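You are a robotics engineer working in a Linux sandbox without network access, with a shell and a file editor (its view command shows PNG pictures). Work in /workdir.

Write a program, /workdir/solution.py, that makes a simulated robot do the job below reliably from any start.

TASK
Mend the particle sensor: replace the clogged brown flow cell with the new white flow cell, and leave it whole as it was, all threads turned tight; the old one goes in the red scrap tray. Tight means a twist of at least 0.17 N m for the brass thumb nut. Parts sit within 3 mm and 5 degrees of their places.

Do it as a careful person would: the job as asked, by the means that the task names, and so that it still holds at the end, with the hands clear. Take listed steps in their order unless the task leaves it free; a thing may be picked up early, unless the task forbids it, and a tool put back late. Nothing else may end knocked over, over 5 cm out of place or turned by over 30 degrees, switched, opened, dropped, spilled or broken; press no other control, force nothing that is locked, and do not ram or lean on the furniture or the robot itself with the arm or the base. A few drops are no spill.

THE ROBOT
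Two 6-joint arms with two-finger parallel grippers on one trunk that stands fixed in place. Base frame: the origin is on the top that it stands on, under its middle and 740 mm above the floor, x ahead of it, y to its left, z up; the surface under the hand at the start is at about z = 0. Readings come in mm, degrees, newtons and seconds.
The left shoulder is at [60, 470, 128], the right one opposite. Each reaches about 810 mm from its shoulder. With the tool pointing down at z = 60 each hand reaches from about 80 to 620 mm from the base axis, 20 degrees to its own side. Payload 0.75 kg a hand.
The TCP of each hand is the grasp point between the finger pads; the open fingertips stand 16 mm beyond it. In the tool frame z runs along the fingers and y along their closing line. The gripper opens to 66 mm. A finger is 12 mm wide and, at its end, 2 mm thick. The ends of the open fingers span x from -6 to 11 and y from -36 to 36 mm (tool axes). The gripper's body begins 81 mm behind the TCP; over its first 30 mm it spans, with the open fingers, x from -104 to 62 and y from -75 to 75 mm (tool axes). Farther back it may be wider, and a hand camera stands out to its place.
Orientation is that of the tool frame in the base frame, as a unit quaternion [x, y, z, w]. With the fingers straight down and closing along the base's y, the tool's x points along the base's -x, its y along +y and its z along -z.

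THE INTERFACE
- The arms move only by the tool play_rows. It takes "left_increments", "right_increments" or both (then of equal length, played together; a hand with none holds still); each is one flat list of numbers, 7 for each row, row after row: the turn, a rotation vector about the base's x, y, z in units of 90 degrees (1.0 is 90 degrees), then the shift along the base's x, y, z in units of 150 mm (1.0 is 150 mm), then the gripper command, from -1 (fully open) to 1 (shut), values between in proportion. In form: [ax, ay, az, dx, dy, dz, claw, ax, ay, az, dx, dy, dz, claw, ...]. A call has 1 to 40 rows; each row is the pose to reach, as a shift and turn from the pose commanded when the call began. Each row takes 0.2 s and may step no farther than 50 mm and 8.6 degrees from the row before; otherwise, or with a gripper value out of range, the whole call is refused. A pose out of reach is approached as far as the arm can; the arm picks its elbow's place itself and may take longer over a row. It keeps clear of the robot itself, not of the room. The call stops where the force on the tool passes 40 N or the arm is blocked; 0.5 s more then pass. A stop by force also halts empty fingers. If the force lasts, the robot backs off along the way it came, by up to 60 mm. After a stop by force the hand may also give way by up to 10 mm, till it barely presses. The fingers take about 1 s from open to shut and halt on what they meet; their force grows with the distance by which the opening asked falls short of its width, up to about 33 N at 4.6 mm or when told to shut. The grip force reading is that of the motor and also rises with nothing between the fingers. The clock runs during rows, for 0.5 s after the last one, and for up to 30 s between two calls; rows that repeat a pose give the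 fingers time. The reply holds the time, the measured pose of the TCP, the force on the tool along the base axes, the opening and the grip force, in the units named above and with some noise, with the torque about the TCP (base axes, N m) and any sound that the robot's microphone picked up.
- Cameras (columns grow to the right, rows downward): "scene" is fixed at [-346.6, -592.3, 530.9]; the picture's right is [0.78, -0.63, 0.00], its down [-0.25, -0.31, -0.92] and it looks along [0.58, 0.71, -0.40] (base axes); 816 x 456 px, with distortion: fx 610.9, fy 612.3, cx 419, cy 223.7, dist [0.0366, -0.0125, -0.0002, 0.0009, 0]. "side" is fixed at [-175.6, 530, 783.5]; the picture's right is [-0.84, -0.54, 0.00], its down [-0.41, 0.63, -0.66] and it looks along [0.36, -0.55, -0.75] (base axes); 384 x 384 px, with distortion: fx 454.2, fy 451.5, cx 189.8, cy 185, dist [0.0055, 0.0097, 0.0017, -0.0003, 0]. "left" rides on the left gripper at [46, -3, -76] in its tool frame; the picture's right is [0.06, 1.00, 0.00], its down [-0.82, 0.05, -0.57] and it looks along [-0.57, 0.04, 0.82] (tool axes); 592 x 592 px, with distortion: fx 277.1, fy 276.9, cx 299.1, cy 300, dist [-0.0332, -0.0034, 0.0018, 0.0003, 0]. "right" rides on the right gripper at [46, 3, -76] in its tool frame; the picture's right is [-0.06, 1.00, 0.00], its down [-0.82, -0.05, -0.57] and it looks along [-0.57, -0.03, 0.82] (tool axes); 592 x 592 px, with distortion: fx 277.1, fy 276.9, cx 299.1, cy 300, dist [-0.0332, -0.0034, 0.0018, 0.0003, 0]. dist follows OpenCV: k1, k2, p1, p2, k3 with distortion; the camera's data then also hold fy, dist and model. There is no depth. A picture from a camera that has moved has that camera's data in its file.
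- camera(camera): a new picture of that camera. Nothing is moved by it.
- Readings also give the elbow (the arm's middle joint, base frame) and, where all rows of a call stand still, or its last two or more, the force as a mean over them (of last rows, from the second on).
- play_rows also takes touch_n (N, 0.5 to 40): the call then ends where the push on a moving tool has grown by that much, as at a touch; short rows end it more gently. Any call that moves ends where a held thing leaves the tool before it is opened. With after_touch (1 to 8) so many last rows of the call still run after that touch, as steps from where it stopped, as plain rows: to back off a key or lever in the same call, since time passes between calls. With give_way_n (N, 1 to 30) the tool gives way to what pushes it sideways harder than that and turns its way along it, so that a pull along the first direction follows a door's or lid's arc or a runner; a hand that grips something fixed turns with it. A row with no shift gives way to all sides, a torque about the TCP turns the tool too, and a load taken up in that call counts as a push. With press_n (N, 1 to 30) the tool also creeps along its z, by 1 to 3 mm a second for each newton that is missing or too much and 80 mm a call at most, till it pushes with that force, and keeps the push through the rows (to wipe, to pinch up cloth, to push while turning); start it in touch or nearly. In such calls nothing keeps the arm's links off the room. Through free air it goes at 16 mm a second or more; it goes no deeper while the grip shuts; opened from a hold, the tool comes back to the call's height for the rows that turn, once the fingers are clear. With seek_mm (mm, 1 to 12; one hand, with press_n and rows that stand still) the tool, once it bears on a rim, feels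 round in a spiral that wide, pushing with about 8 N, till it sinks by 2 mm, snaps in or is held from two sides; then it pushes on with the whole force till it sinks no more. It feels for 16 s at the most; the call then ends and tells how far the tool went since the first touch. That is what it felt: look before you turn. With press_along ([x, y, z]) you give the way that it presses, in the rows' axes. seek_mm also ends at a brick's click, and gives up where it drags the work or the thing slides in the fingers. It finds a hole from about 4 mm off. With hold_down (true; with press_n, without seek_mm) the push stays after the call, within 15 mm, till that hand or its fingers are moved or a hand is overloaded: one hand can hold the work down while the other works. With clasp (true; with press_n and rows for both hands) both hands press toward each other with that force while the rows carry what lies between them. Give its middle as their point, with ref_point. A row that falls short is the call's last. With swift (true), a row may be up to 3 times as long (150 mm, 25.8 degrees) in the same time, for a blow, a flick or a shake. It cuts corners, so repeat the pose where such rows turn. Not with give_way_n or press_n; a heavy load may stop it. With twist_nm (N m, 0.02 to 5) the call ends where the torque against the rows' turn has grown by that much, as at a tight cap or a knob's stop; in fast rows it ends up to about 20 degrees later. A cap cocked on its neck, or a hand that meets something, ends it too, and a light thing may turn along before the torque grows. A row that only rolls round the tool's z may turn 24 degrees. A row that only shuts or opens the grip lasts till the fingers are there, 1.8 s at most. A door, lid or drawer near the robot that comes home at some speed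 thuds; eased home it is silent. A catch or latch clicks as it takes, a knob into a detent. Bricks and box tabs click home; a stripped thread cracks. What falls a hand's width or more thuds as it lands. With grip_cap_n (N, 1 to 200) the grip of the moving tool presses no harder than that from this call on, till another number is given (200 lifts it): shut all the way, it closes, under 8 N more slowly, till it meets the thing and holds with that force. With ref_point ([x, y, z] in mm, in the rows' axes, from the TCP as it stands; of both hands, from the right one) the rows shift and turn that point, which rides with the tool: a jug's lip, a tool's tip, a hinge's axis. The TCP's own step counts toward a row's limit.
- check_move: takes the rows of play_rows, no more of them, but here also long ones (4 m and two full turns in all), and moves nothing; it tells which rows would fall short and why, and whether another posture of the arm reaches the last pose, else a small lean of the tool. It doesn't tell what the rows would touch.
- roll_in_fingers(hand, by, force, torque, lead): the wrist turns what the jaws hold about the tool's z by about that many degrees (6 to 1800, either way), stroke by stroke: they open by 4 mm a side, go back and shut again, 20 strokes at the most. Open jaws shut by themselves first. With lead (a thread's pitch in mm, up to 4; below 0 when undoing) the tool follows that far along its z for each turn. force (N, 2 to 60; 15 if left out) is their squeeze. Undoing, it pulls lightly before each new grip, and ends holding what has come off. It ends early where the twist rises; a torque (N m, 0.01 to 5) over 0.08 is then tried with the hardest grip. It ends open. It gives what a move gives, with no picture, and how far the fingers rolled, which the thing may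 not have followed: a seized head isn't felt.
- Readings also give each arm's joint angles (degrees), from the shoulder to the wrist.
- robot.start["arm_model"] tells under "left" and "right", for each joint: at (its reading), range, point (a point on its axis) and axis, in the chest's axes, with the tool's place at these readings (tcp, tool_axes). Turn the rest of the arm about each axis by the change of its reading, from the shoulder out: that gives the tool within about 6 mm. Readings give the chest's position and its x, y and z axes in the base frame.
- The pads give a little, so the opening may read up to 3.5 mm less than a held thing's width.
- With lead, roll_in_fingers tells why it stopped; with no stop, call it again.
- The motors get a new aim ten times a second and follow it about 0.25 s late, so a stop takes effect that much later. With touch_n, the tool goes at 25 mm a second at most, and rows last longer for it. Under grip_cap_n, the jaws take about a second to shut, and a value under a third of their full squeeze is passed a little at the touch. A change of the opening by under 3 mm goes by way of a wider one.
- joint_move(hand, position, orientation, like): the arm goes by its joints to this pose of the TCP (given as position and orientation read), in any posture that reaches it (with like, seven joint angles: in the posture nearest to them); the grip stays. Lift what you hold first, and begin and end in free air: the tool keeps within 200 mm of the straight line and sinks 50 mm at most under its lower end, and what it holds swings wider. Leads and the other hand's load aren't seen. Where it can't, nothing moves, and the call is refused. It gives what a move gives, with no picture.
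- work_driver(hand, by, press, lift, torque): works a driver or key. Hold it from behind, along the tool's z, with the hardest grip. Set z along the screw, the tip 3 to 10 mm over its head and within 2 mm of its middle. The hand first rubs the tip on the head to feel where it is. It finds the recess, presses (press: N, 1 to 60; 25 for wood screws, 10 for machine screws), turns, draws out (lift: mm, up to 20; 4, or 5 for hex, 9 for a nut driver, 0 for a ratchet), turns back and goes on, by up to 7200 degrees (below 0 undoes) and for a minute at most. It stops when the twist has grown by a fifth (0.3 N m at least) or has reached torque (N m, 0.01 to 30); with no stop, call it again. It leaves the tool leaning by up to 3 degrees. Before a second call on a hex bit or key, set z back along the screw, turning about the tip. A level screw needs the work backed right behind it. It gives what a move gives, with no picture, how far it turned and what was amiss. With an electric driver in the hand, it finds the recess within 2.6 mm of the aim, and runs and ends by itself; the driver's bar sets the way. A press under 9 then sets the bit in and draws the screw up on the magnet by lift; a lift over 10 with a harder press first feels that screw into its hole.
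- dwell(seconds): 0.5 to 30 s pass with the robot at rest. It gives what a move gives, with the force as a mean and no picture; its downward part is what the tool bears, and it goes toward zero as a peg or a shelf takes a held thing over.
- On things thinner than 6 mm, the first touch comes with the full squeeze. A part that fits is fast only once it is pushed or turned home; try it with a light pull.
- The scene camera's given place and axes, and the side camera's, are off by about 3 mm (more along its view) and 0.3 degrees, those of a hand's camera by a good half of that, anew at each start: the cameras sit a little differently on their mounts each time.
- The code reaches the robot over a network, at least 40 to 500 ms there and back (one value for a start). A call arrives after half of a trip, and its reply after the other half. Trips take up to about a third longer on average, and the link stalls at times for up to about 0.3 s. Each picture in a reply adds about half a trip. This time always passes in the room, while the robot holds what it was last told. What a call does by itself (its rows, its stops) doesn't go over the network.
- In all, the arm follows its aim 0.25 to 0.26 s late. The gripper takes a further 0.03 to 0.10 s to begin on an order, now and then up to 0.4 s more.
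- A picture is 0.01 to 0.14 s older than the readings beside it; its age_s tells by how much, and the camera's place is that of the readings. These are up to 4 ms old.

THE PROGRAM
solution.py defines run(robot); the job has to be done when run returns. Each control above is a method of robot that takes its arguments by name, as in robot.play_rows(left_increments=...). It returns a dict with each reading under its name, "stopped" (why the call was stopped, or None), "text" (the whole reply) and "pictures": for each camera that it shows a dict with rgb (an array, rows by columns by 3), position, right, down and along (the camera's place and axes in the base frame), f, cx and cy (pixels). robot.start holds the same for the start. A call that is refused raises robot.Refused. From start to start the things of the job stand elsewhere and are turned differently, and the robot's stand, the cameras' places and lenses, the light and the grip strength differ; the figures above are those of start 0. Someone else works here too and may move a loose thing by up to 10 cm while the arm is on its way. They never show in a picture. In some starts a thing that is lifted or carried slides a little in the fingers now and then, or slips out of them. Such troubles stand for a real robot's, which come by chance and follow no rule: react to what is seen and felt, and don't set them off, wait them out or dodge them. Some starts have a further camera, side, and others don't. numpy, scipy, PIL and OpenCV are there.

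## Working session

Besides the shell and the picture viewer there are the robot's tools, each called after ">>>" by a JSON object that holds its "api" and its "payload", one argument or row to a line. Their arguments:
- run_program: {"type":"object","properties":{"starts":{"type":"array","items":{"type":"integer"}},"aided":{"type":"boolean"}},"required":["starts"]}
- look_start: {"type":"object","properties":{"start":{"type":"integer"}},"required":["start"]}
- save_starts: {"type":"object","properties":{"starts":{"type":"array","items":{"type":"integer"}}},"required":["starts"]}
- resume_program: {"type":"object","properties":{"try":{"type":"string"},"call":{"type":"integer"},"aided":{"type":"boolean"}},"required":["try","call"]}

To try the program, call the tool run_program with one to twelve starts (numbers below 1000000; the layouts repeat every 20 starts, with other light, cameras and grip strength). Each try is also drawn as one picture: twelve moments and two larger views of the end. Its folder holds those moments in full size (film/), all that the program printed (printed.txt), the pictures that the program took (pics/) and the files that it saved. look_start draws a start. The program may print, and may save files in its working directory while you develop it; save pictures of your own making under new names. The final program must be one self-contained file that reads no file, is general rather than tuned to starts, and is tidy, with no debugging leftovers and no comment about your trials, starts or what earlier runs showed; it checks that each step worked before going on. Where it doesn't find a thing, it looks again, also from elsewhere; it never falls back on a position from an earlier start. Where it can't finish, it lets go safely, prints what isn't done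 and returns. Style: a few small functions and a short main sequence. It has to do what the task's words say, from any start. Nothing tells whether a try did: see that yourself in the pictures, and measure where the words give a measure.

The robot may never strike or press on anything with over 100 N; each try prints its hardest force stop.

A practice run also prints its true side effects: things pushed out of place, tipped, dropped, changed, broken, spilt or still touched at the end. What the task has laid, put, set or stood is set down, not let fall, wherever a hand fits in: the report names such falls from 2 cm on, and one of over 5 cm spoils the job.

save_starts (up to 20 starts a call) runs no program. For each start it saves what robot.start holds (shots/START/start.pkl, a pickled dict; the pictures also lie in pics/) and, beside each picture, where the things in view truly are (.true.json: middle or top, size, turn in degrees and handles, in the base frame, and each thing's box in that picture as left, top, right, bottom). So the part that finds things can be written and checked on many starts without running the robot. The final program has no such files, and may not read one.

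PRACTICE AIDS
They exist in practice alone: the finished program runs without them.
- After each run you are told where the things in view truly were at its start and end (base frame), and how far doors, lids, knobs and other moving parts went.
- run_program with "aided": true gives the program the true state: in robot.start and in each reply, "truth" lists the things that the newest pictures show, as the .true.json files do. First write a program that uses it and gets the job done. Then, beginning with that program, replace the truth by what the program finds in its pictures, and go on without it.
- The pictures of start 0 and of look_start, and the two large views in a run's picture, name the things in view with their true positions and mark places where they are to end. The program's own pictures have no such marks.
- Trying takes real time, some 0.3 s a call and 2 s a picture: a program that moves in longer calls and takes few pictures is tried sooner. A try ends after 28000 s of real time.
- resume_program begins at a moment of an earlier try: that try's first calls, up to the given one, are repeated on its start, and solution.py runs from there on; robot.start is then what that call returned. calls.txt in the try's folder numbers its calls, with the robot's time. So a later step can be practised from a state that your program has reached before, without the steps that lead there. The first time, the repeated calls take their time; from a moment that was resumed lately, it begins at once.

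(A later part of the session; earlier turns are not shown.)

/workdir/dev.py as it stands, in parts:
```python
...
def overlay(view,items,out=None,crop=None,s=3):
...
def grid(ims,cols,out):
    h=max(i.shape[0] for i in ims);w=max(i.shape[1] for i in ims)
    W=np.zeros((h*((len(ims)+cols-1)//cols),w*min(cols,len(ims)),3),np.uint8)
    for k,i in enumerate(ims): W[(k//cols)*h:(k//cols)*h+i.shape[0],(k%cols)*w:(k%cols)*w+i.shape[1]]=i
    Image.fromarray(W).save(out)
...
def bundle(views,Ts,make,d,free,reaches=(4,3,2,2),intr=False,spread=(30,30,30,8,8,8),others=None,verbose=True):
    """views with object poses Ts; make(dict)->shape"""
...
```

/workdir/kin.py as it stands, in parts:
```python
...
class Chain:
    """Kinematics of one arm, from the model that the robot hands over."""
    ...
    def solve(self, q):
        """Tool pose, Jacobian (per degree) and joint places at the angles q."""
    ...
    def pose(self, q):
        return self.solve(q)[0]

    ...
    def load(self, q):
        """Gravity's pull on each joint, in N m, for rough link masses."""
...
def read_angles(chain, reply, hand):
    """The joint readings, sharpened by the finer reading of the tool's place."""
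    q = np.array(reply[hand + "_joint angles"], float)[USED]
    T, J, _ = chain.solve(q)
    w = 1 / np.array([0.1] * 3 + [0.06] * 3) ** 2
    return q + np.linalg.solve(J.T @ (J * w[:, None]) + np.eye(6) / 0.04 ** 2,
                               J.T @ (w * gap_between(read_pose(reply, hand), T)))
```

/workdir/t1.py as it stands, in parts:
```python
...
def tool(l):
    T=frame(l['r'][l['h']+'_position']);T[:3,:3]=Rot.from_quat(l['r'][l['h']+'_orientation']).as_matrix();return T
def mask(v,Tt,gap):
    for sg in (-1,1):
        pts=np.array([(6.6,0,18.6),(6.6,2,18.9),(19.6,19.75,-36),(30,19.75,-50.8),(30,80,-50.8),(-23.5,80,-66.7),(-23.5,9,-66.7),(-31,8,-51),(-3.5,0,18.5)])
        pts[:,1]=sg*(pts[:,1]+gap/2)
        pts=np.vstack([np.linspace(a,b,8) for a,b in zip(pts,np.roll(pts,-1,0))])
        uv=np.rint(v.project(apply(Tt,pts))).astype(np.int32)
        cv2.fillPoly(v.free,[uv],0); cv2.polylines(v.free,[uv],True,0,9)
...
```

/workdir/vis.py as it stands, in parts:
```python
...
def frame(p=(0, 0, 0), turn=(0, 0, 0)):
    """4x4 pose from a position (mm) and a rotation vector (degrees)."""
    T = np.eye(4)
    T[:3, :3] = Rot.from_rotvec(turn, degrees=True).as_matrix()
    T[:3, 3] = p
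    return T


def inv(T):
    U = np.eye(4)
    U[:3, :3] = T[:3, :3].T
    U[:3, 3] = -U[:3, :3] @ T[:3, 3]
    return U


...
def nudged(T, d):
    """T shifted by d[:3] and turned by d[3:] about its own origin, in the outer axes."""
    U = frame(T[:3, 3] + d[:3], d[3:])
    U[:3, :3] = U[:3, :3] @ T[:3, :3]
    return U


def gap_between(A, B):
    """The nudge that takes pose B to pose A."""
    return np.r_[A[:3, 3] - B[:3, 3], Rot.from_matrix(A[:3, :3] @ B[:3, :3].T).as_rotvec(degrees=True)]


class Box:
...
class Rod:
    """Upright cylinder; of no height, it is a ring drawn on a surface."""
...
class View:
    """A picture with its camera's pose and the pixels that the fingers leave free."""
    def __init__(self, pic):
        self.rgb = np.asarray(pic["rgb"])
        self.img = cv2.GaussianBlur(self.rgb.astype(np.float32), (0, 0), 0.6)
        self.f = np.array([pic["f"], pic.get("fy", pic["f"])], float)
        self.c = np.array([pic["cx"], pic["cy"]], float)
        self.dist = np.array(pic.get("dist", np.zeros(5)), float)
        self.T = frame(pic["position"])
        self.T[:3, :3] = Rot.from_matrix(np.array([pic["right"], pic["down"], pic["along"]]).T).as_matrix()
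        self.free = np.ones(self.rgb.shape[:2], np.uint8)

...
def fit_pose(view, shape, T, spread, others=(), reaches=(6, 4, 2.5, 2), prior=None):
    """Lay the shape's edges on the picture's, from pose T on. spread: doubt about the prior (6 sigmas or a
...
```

```bash
cd /workdir; cat > t4.py <<'EOF'
from t1 import *
from kin import *
res=pickle.load(open('v/res1.pkl','rb'))
s=pickle.load(open('shots/0/start.pkl','rb'))
C={h:Chain(s['arm_model'][h],np.array([0,0,128.])) for h in ('left','right')}
def make(d):
    g=type('',(),d)
    return [Box((-g.px,g.px),(-g.py,g.py),(0,g.pz)),Box((-g.bx,g.bx),(-g.by,g.by),(g.pz,g.bz)),Box((-g.hx,g.hx),(-g.hy,g.hy),(g.bz,g.hz))]+[Rod(0,s*g.ny,g.nr,(g.hz,g.nz),0.1) for s in (-1,1)]+[Rod(0,s*g.ny,g.hr,(g.nz,g.nz),0.3) for s in (-1,1)]
for gam in (1,1.6,2.2):
  views=[];Ts=[];ls=[]
  for l,Tc,sh in res:
    if sh<0.72 or (l['h']=='left' and sh<.76 and len(ls)<34): continue
    v=View(l['pic']); mask(v,tool(l),66); v.T=Tc; views.append(v);Ts.append(frame([195,0,0]));ls.append(l)
    v.img=cv2.GaussianBlur(((v.rgb/255.)**gam*255).astype(np.float32),(0,0),0.6)
  d=dict(px=54,py=119,pz=8,bx=32,by=96,bz=30,hx=28,hy=90,hz=88,ny=74,nr=11.8,nz=102.8,hr=3.3)
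  d1,T1=bundle(views,Ts,make,d,[k for k in d if k not in('hy','hz')],reaches=(3,2,2))
  out=[(l,frame([195,0,0])@inv(T)@v.T) for l,T,v in zip(ls,T1,views)]
  pickle.dump(out,open(f'v/res2_{gam}.pkl','wb'))
  for h in C:
    c=C[h];O=[(read_angles(c,l['r'],h),Tc) for l,Tc in out if l['h']==h][2:]
    M0=frame([46,2.5,-75.2],[-26.8,-28.56,90.27]) if h=='right' else frame([46.3,-3.3,-76],[-28.0,-26.48,83.7])
    G=[c.load(q) for q,_ in O]
    def f(x,show=False):
        M=nudged(M0,x[9:15]);r=[]
        for (q,Tc),g in zip(O,G):
            dq=x[:6].copy();dq[[1,2,4]]+=x[6:9]*g[[1,2,4]]
            r.append(gap_between(Tc@inv(M),c.pose(q+dq)))
        r=np.array(r)
        if show: return r
        return np.r_[(r/[.5,.5,.5,.15,.15,.15]).ravel(),x[:6]/3,x[6:9]/1,x[9:12]/3,x[12:15]/.3]
    so=least_squares(f,np.zeros(15),loss='soft_l1');print(h,so.x,'\n rms',f(so.x,True).std(0))
    if gam==2.2:
        for (q,Tc),r in zip(O,f(so.x,True)): print('   ',q,r,np.linalg.solve(c.solve(q)[1],r))
EOF
python3 t4.py
```

```text
reach 3 med 0.163 {'px': 54.04, 'py': 119.12, 'pz': 8.01, 'bx': 31.55, 'by': 95.56, 'bz': 29.77, 'hx': 27.79, 'ny': 74.11, 'nr': 11.71, 'nz': 102.79, 'hr': 3.38} 
reach 2 med 0.142 {'px': 53.92, 'py': 118.97, 'pz': 8.26, 'bx': 31.48, 'by': 95.49, 'bz': 29.85, 'hx': 27.77, 'ny': 74.19, 'nr': 11.67, 'nz': 102.73, 'hr': 3.39} 
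reach 2 med 0.139 {'px': 53.91, 'py': 118.93, 'pz': 8.32, 'bx': 31.47, 'by': 95.46, 'bz': 29.89, 'hx': 27.76, 'ny': 74.2, 'nr': 11.66, 'nz': 102.73, 'hr': 3.39} 
sd [0.01 0.02 0.05 0.01 0.02 0.04 0.   0.02 0.01 0.03 0.01]
left [-0.54  0.58 -1.18 -0.35  1.48 -0.71 -0.06  0.35 -0.38  0.1   1.42 -1.98 -0.05  0.12 -0.  ] 
 rms [0.66 0.91 0.31 0.27 0.27 0.05]
right [-1.39 -0.83 -0.92  2.92  0.97  0.03  0.01  0.42 -0.27  1.45  0.11 -0.95 -0.05 -0.11 -0.  ] 
 rms [1.32 0.68 0.39 0.22 0.47 0.07]
reach 3 med 0.152 {'px': 54.08, 'py': 119.19, 'pz': 7.78, 'bx': 31.7, 'by': 95.65, 'bz': 29.9, 'hx': 27.79, 'ny': 74.09, 'nr': 11.65, 'nz': 102.79, 'hr': 3.45} 
reach 2 med 0.134 {'px': 53.98, 'py': 119.04, 'pz': 8.04, 'bx': 31.64, 'by': 95.59, 'bz': 29.96, 'hx': 27.77, 'ny': 74.16, 'nr': 11.62, 'nz': 102.74, 'hr': 3.46} 
reach 2 med 0.131 {'px': 53.96, 'py': 119.0, 'pz': 8.11, 'bx': 31.64, 'by': 95.56, 'bz': 30.0, 'hx': 27.77, 'ny': 74.17, 'nr': 11.62, 'nz': 102.74, 'hr': 3.46} 
sd [0.01 0.02 0.05 0.01 0.02 0.05 0.   0.02 0.01 0.03 0.01]
left [-0.57  0.59 -1.21 -0.31  1.52 -0.74 -0.05  0.34 -0.41  0.18  1.46 -2.06 -0.04  0.12 -0.  ] 
 rms [0.66 0.93 0.33 0.26 0.27 0.05]
right [-1.41 -0.73 -0.65  2.96  1.08  0.02  0.01  0.29 -0.13  1.47 -0.04 -0.88 -0.07 -0.11  0.  ] 
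 rms [1.32 0.57 0.37 0.2  0.46 0.07]
reach 3 med 0.15 {'px': 54.12, 'py': 119.24, 'pz': 7.6, 'bx': 31.81, 'by': 95.69, 'bz': 30.05, 'hx': 27.8, 'ny': 74.08, 'nr': 11.6, 'nz': 102.79, 'hr': 3.51} 
reach 2 med 0.133 {'px': 54.02, 'py': 119.08, 'pz': 7.89, 'bx': 31.76, 'by': 95.62, 'bz': 30.17, 'hx': 27.77, 'ny': 74.14, 'nr': 11.57, 'nz': 102.74, 'hr': 3.52} 
reach 2 med 0.131 {'px': 54.0, 'py': 119.04, 'pz': 7.97, 'bx': 31.75, 'by': 95.57, 'bz': 30.24, 'hx': 27.77, 'ny': 74.15, 'nr': 11.57, 'nz': 102.73, 'hr': 3.52} 
sd [0.01 0.02 0.05 0.01 0.02 0.05 0.   0.02 0.01 0.03 0.01]
left [-0.59  0.58 -1.23 -0.28  1.54 -0.77 -0.05  0.34 -0.44  0.21  1.46 -2.09 -0.04  0.13 -0.  ] 
 rms [0.67 0.99 0.35 0.27 0.26 0.05]
    [73.77 26.84 62.32 -0.01 91.8  73.6 ] [-0.18 -0.28  0.08  0.06  0.02 -0.02] [ 0.03  0.11 -0.19 -0.    0.15  0.01]
    [ 73.86  27.37  61.69  -0.01  92.   103.49] [-0.11 -0.97  0.22  0.16 -0.01  0.01] [ 0.07  0.35 -0.61 -0.06  0.41  0.08]
    [ 73.9   27.47  61.46   0.01  92.09 104.42] [-0.23 -0.91  0.11  0.2  -0.03  0.  ] [ 0.09  0.36 -0.61 -0.09  0.44  0.09]
    [73.96 27.58 61.19 -0.03 92.33 74.39] [-0.42 -0.22  0.13  0.11  0.   -0.02] [ 0.07  0.12 -0.22 -0.03  0.21  0.05]
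    [73.97 27.59 61.41 -0.   92.   44.01] [-0.15  0.58 -0.12 -0.02 -0.02  0.02] [ 0.   -0.17  0.3  -0.01 -0.15  0.03]
    [73.98 27.6  61.48  0.01 92.07 43.52] [-0.05  0.53 -0.09 -0.02 -0.02  0.  ] [-0.01 -0.15  0.26 -0.01 -0.14 -0.  ]
    [73.98 27.62 61.47 -0.02 92.07 73.91] [-0.11 -0.31 -0.    0.09  0.   -0.03] [ 0.03  0.14 -0.23 -0.02  0.17  0.  ]
    [71.17 15.52 90.68 -0.05 75.79 71.21] [ 0.24  0.05 -0.27 -0.07 -0.05  0.07] [-0.02 -0.03  0.1  -0.02 -0.15  0.06]
    [71.18 13.22 77.54 -0.01 91.52 71.21] [ 0.08  0.28  0.03 -0.08 -0.07 -0.04] [-0.   -0.12  0.16 -0.04 -0.14 -0.04]
    [ 74.24  -1.97 108.79  -0.06  74.69  74.31] [ 0.52  2.86  0.46 -0.23  0.27  0.06] [-0.41 -0.59  0.59  0.32 -0.15 -0.44]
    [ 62.18   1.39 100.49  -0.03  79.    62.18] [ 1.08 -0.07 -0.97 -0.12  0.15 -0.  ] [-0.25  0.12  0.05  0.19 -0.2  -0.3 ]
    [64.67 15.84 82.44 13.39 89.03 63.72] [ 2.4  -2.61  0.8   1.12  1.15 -0.2 ] [-0.38  1.69 -2.43  0.48  2.33 -0.11]
    [75.62 11.79 88.49 -9.51 79.2  77.2 ] [ 0.96  0.48 -0.56 -0.19 -0.05 -0.01] [-0.14 -0.15  0.32 -0.01 -0.38 -0.09]
    [73.3  22.23 73.02 -4.31 99.9  72.71] [ 0.44  0.56 -0.15 -0.15 -0.14 -0.03] [-0.03 -0.22  0.34 -0.1  -0.31 -0.03]
    [68.77  4.87 98.42  5.59 64.82 66.92] [ 0.13 -0.09 -0.15 -0.23  0.12  0.02] [-0.11 -0.07  0.16  0.25 -0.25 -0.18]
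    [70.93 12.32 86.34  0.13 82.28 71.1 ] [ 0.04  0.45 -0.26 -0.11 -0.07 -0.07] [-0.01 -0.16  0.27 -0.03 -0.24 -0.07]
    [75.57  6.   90.21  9.61 87.58 74.73] [ 1.2   1.28 -0.01  0.03  0.31 -0.01] [-0.37 -0.11  0.18  0.27  0.1  -0.39]
    [75.13 34.9  54.81  0.07 91.43 74.99] [-0.33 -0.5   0.29  0.07  0.02  0.02] [ 0.05  0.18 -0.37  0.    0.26  0.07]
    [74.02 29.35 66.09  0.08 86.8  74.09] [-0.3  -0.32  0.08  0.1  -0.03 -0.05] [ 0.07  0.12 -0.21 -0.05  0.18  0.03]
    [73.05 22.86 76.53  0.05 82.79 73.  ] [-0.15  0.07 -0.04 -0.02 -0.01  0.02] [ 0.02 -0.04  0.06 -0.01 -0.05  0.04]
    [73.94 27.2  67.93  0.07 85.93 73.69] [-0.31 -0.39  0.19  0.08 -0.05  0.03] [ 0.08  0.11 -0.22 -0.07  0.17  0.12]
right [-1.44 -0.59 -0.98  3.01  1.24 -0.    0.    0.33 -0.02  1.59 -0.17 -0.58 -0.08 -0.14  0.  ] 
 rms [1.34 0.56 0.45 0.21 0.46 0.08]
    [73.8  27.12 62.15  0.   91.73 73.51] [-0.17 -0.02  0.18  0.07 -0.06 -0.05] [ 0.03 -0.09  0.1  -0.03 -0.1   0.08]
    [73.8  27.56 61.37  0.03 92.31 43.88] [-0.46 -0.05  0.11  0.04 -0.04 -0.05] [ 0.06 -0.08  0.11 -0.03 -0.08  0.11]
    [73.8  27.58 61.3   0.04 92.31 13.97] [-3.04 -1.06 -0.48  0.27 -1.68  0.12] [ 0.93 -1.08  1.85 -1.52 -1.5   0.78]
    [73.8  27.6  61.28  0.06 92.29 43.68] [-0.56 -0.09 -0.06  0.   -0.08 -0.02] [ 0.09 -0.08  0.14 -0.07 -0.09  0.11]
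    [73.82 27.63 61.23  0.06 92.31 73.51] [-0.43  0.02 -0.15  0.01 -0.05 -0.06] [ 0.07 -0.04  0.1  -0.04 -0.08  0.12]
    [ 73.8   27.67  61.4    0.11  92.03 103.59] [-0.39  0.07  0.04 -0.02 -0.09  0.04] [ 0.08 -0.02  0.02 -0.09 -0.01  0.04]
    [ 73.82  27.67  61.41   0.09  92.01 133.58] [ 0.55  0.48 -0.69 -0.16  0.23 -0.02] [-0.12  0.33 -0.41  0.18  0.3  -0.09]
    [ 73.82  27.67  61.39   0.11  92.02 104.08] [-0.36  0.07  0.03 -0.06 -0.09  0.06] [ 0.08  0.02 -0.04 -0.1   0.05  0.02]
    [73.82 27.68 61.37  0.1  92.07 74.18] [-0.42 -0.08  0.14  0.02 -0.02 -0.07] [ 0.05 -0.07  0.09 -0.01 -0.05  0.11]
    [71.17 15.42 91.03  0.07 75.43 71.21] [ 0.38 -0.43  0.12  0.16 -0.01  0.  ] [-0.09 -0.16  0.2   0.04 -0.2  -0.1 ]
    [71.19 13.18 77.38  0.08 91.68 71.22] [0.55 0.03 0.03 0.08 0.01 0.01] [-0.09 -0.01  0.    0.03 -0.06 -0.1 ]
    [ 74.28  -2.01 108.99   0.1   74.49  74.41] [ 1.09  0.54  1.77 -0.47  0.32 -0.12] [-0.26  0.39 -0.8   0.18  0.95 -0.19]
    [ 62.43   1.53 100.42   0.09  78.88  62.6 ] [ 1.77  0.01 -0.12 -0.16  0.31  0.01] [-0.36  0.34 -0.39  0.2   0.33 -0.41]
    [64.77 16.19 82.04 13.19 89.32 63.8 ] [ 4.27  1.76  0.02 -0.72  1.2   0.05] [-0.75  1.48 -1.96  0.66  1.81 -0.5 ]
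    [75.84 11.77 88.58 -9.71 79.01 77.6 ] [ 0.14 -0.23 -0.09  0.2   0.12  0.01] [-0.11 -0.14  0.2   0.16 -0.24 -0.1 ]
    [68.92  4.39 98.89  5.61 64.31 67.  ] [0.68 0.03 0.27 0.09 0.2  0.03] [-0.22  0.04 -0.08  0.3   0.06 -0.32]
    [ 72.94  22.59  72.41  -4.08 100.4   72.81] [ 0.24 -0.17 -0.18  0.12 -0.08  0.03] [-0.01 -0.11  0.19 -0.05 -0.21 -0.02]
    [71.27 13.59 85.64 -0.04 82.71 71.1 ] [ 0.36 -0.51 -0.56  0.15  0.03 -0.01] [-0.1  -0.14  0.31  0.07 -0.3  -0.11]
    [75.44  5.87 90.78  9.59 87.51 74.78] [ 2.32 -1.29  0.    0.11  0.34  0.3 ] [-0.55 -0.1   0.17  0.29  0.06 -0.88]
    [75.2  34.13 56.3   0.22 90.58 75.01] [-0.59 -0.1  -0.01 -0.03 -0.06 -0.03] [ 0.09 -0.06  0.1  -0.07 -0.03  0.12]
    [73.01 22.36 77.01  0.18 82.72 73.19] [ 0.02 -0.04  0.05 -0.01  0.   -0.02] [-0.   -0.   -0.   -0.    0.01  0.02]
    [73.69 27.12 68.04  0.21 85.83 73.82] [-0.69 -0.09  0.14 -0.03 -0.11  0.03] [ 0.12 -0.07  0.08 -0.12 -0.02  0.11]
```

```bash
cd /workdir; sed -i 's|self.img = cv2.GaussianBlur(self.rgb.astype(np.float32), (0, 0), 0.6)|self.img = cv2.GaussianBlur(self.rgb.astype(np.float32) ** 2 / 255, (0, 0), 0.6)|' vis.py; cat > t5.py <<'EOF'
from t1 import *
from kin import *
s=pickle.load(open('shots/0/start.pkl','rb'))
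C={h:Chain(s['arm_model'][h],np.array([0,0,128.])) for h in ('left','right')}
S=[Box((-54,54),(-119,119),(0,8)),Box((-31.75,31.75),(-95.6,95.6),(8,30.1)),Box((-27.8,27.8),(-90,90),(30.1,88))]+[Rod(0,s*74.1,11.6,(88,102.7),0.1) for s in (-1,1)]+[Rod(0,s*74.1,3.5,(102.7,102.7),0.5) for s in (-1,1)]
X0={'left':np.array([-0.59,0.58,-1.23,-0.28,1.54,-0.77,-0.05,0.34,-0.44,0.21,1.46,-2.09,-0.04,0.13,0]),'right':np.array([-1.44,-0.59,-0.98,3.01,1.24,0,0,0.33,-0.02,1.59,-0.17,-0.58,-0.08,-0.14,0])}
T0=frame([195,0,0]);ims=[]
for h in C:
    c=C[h]
    M0=frame([46,2.5,-75.2],[-26.8,-28.56,90.27]) if h=='right' else frame([46.3,-3.3,-76],[-28.0,-26.48,83.7])
    def pred(x,q,g):
        dq=x[:6].copy();dq[[1,2,4]]+=x[6:9]*g[[1,2,4]]
        return c.pose(q+dq),nudged(M0,x[9:15])
    O=[]
    for l in P:
        if l['h']!=h or l['r'][h+'_finger_gap']<60: continue
        q=read_angles(c,l['r'],h);g=c.load(q)
        Tt,M=pred(X0[h],q,g)
        v=View(l['pic']);v.T=Tt@M;mask(v,Tt,66)
        T,sh,cov=fit_pose(v,S,T0,[10,10,10,3,3,3],reaches=(5,3,2,2,2))
        v.T=T0@inv(T)@v.T
        A=np.eye(6); d=(v.T@inv(M))[:3,3]-T0[:3,3]; A[:3,3:]=-np.radians(np.cross(np.eye(3),d))
        O.append((q,g,v.T,sh,A@cov@A.T,v))
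    def f(x,show=False):
        r=[]
        for q,g,Tc,sh,cov,_ in O:
            Tt,M=pred(x,q,g); e=gap_between(Tc@inv(M),Tt)
            r.append(e if show else np.linalg.solve(np.linalg.cholesky(cov+np.diag([.3,.3,.3,.07,.07,.07])**2),e))
        r=np.array(r)
        if show: return r
        return np.r_[r.ravel(),x[:6]/3,x[6:9]/1,x[9:12]/3,x[12:15]/.3]
    so=least_squares(f,X0[h],loss='soft_l1');print(h,so.x,'\n rms',f(so.x,True).std(0))
    for o,r in zip(O,f(so.x,True)):
        print('   ',o[0].round(0),r,round(o[3],2),np.sqrt(np.diag(o[4])))
        if np.abs(r[3:]).max()>.6: ims.append(overlay(o[5],[(S,T0)],crop=(100,0,592,330),s=1.8))
if ims: grid(ims,2,'v/m.png')
EOF
python3 t5.py
```

```text
left [-0.67  0.64 -1.16 -0.26  1.48 -0.84 -0.05  0.32 -0.94  0.94  1.54 -2.44 -0.06  0.09 -0.  ] 
 rms [0.63 0.82 0.72 0.16 0.26 0.04]
    [ 37. -22. 101.  -0. 102.  37.] [ 0.08 -0.63 -2.76 -0.43 -0.25 -0.04] 0.86 [1.91 2.83 2.67 0.62 0.33 0.28]
    [ 37. -22. 101.  -0. 102.  37.] [-0.04 -1.12 -2.18 -0.26 -0.28 -0.07] 0.92 [1.84 2.81 2.64 0.61 0.32 0.28]
    [74. 27. 62. -0. 92. 74.] [-0.13 -0.29  0.09  0.07  0.03 -0.03] 0.99 [0.16 0.31 0.16 0.11 0.07 0.03]
    [ 74.  27.  62.  -0.  92. 103.] [-0.12 -0.61  0.32  0.1  -0.03  0.  ] 0.99 [0.17 0.32 0.2  0.12 0.07 0.04]
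    [ 74.  27.  62.  -0.  92. 134.] [ 1.02 -1.17 -0.67  0.17  0.35 -0.01] 0.99 [0.12 0.32 0.2  0.12 0.05 0.05]
    [ 74.  27.  61.   0.  92. 104.] [-0.24 -0.55  0.2   0.15 -0.05 -0.  ] 0.99 [0.18 0.32 0.2  0.12 0.07 0.04]
    [74. 28. 61. -0. 92. 74.] [-0.37 -0.21  0.14  0.12  0.02 -0.03] 0.97 [0.16 0.31 0.16 0.11 0.07 0.03]
    [74. 28. 61. -0. 92. 44.] [-0.29  0.25 -0.08  0.05 -0.    0.02] 0.99 [0.19 0.31 0.25 0.11 0.08 0.04]
    [74. 28. 61. -0. 92. 14.] [ 0.52  1.14 -0.54 -0.11  0.34 -0.01] 0.91 [0.18 0.21 0.22 0.08 0.07 0.05]
    [74. 28. 61.  0. 92. 44.] [-0.21  0.15 -0.    0.05 -0.01 -0.  ] 0.99 [0.19 0.31 0.25 0.11 0.08 0.04]
    [74. 28. 61. -0. 92. 74.] [-0.07 -0.31 -0.01  0.09  0.02 -0.04] 0.96 [0.16 0.31 0.16 0.11 0.07 0.03]
    [71. 16. 91. -0. 76. 71.] [ 0.33  0.   -0.19 -0.11 -0.07  0.06] 0.94 [0.1  0.1  0.21 0.08 0.06 0.04]
    [71. 13. 78. -0. 92. 71.] [ 0.23  0.34 -0.06 -0.09 -0.04 -0.04] 0.98 [0.24 0.4  0.29 0.12 0.08 0.04]
    [ 74.  -2. 109.  -0.  75.  74.] [ 0.73  2.89  0.27 -0.3   0.27  0.03] 0.84 [0.51 1.45 0.91 0.58 0.15 0.16]
    [ 62.   1. 100.  -0.  79.  62.] [ 1.25 -0.09 -0.9  -0.08  0.17 -0.02] 0.93 [0.16 0.25 0.31 0.13 0.06 0.07]
    [65. 16. 82. 13. 89. 64.] [ 2.18 -0.12  0.12  0.19  1.07 -0.14] 0.87 [0.19 0.34 0.36 0.12 0.08 0.05]
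    [ 76.  12.  88. -10.  79.  77.] [ 1.08  0.5  -0.36 -0.22 -0.07 -0.02] 0.94 [0.17 0.17 0.23 0.08 0.07 0.04]
    [ 73.  22.  73.  -4. 100.  73.] [ 0.6   0.41 -0.11 -0.24 -0.19 -0.03] 0.88 [0.22 0.25 0.46 0.11 0.09 0.06]
    [69.  5. 98.  6. 65. 67.] [ 0.12 -0.01 -0.24 -0.16  0.18 -0.02] 0.95 [0.16 0.24 0.22 0.09 0.07 0.04]
    [71. 12. 86.  0. 82. 71.] [ 0.11  0.46 -0.22 -0.13 -0.07 -0.08] 0.94 [0.17 0.21 0.29 0.09 0.07 0.04]
    [76.  6. 90. 10. 88. 75.] [ 1.15  1.3  -0.18  0.04  0.28 -0.03] 0.93 [0.62 0.56 0.56 0.15 0.2  0.12]
    [75. 35. 55.  0. 91. 75.] [-0.33 -0.5   0.31  0.07  0.03  0.02] 0.92 [0.11 0.25 0.15 0.1  0.06 0.03]
    [74. 29. 66.  0. 87. 74.] [-0.28 -0.36  0.11  0.1  -0.03 -0.06] 0.9 [0.09 0.26 0.11 0.1  0.05 0.03]
    [73. 23. 77.  0. 83. 73.] [-0.1  -0.04  0.01  0.01 -0.02  0.01] 0.92 [0.1  0.22 0.16 0.09 0.05 0.03]
    [74. 27. 68.  0. 86. 74.] [-0.28 -0.46  0.22  0.1  -0.04  0.02] 0.9 [0.1  0.25 0.12 0.1  0.05 0.03]
right [-1.36 -0.69 -0.38  2.94  1.16  0.1   0.02  0.18 -0.07  1.19 -0.36 -1.14 -0.13 -0.1   0.  ] 
 rms [3.62 1.17 0.69 0.19 0.83 0.07]
    [ 51. -24. 103.   0. 102.  51.] [-12.98   2.95  -2.73  -0.25  -2.99  -0.14] 0.65 [1.37 2.92 2.77 0.64 0.24 0.22]
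    [ 51. -24. 103.  -0. 102.  50.] [-12.78   4.26  -1.46  -0.51  -2.93  -0.2 ] 0.65 [1.29 2.7  2.43 0.58 0.23 0.22]
    [74. 27. 62.  0. 92. 74.] [-0.1   0.02  0.21  0.05 -0.03 -0.02] 0.97 [0.18 0.34 0.18 0.12 0.07 0.04]
    [74. 28. 61.  0. 92. 44.] [-0.39 -0.2   0.16  0.03 -0.03 -0.02] 0.99 [0.22 0.37 0.26 0.12 0.09 0.04]
    [74. 28. 61.  0. 92. 14.] [ 0.08 -1.13 -0.24  0.21  0.14  0.02] 0.99 [0.15 0.22 0.19 0.08 0.06 0.05]
    [74. 28. 61.  0. 92. 44.] [-0.54 -0.19  0.06 -0.01 -0.09  0.  ] 0.99 [0.22 0.38 0.27 0.12 0.09 0.04]
    [74. 28. 61.  0. 92. 74.] [-0.38  0.03 -0.09 -0.01 -0.03 -0.03] 0.97 [0.18 0.35 0.18 0.12 0.07 0.04]
    [ 74.  28.  61.   0.  92. 104.] [-0.21  0.17  0.15 -0.01 -0.04  0.07] 0.99 [0.2  0.31 0.21 0.11 0.08 0.04]
    [ 74.  28.  61.   0.  92. 134.] [ 0.92  0.71 -0.51 -0.16  0.33  0.01] 0.99 [0.13 0.28 0.19 0.09 0.06 0.04]
    [ 74.  28.  61.   0.  92. 104.] [-0.21  0.21  0.17 -0.06 -0.04  0.09] 0.99 [0.2  0.31 0.21 0.11 0.08 0.04]
    [74. 28. 61.  0. 92. 74.] [-0.35 -0.05  0.19  0.    0.01 -0.04] 0.98 [0.18 0.35 0.18 0.12 0.07 0.04]
    [71. 15. 91.  0. 75. 71.] [ 0.38 -0.15  0.21  0.18 -0.02  0.02] 0.96 [0.11 0.11 0.22 0.08 0.06 0.03]
    [71. 13. 77.  0. 92. 71.] [ 0.57  0.02 -0.11  0.07  0.06  0.04] 0.97 [0.27 0.45 0.3  0.13 0.08 0.05]
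    [ 74.  -2. 109.   0.  74.  74.] [ 0.54 -2.25  1.22  0.59  0.24  0.11] 0.86 [0.6  1.83 1.13 0.7  0.18 0.2 ]
    [ 62.   2. 100.   0.  79.  63.] [ 1.73  0.2  -0.2  -0.19  0.34  0.02] 0.96 [0.16 0.26 0.31 0.12 0.06 0.06]
    [65. 16. 82. 13. 89. 64.] [ 1.1   0.2  -0.45 -0.12  0.15  0.04] 0.95 [0.17 0.36 0.26 0.12 0.07 0.05]
    [ 76.  12.  89. -10.  79.  78.] [ 0.19 -0.12 -0.24  0.17  0.14 -0.  ] 0.92 [0.19 0.19 0.25 0.08 0.07 0.04]
    [69.  4. 99.  6. 64. 67.] [0.7  0.21 0.01 0.07 0.22 0.04] 0.9 [0.18 0.29 0.25 0.1  0.07 0.04]
    [ 73.  23.  72.  -4. 100.  73.] [ 0.2  -0.11 -0.06  0.14 -0.05  0.05] 0.91 [0.23 0.27 0.47 0.11 0.09 0.06]
    [71. 14. 86. -0. 83. 71.] [ 0.35 -0.38 -0.68  0.15  0.05  0.01] 0.91 [0.18 0.21 0.31 0.08 0.07 0.04]
    [75.  6. 91. 10. 88. 75.] [ 2.06 -0.71 -0.1   0.07  0.35  0.16] 0.87 [0.61 0.55 0.54 0.14 0.19 0.11]
    [75. 34. 56.  0. 91. 75.] [-0.5  -0.06  0.1  -0.04 -0.05 -0.01] 0.92 [0.13 0.27 0.16 0.1  0.06 0.03]
    [74. 29. 67.  0. 86. 74.] [-0.13 -0.01 -0.06 -0.04 -0.01 -0.05] 0.89 [0.1  0.27 0.12 0.1  0.06 0.03]
    [73. 22. 77.  0. 83. 73.] [ 0.06  0.13  0.08 -0.03  0.02 -0.01] 0.9 [0.11 0.25 0.16 0.1  0.06 0.03]
    [74. 27. 68.  0. 86. 74.] [-0.62 -0.02  0.2  -0.04 -0.1   0.05] 0.89 [0.12 0.28 0.14 0.11 0.06 0.03]
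```

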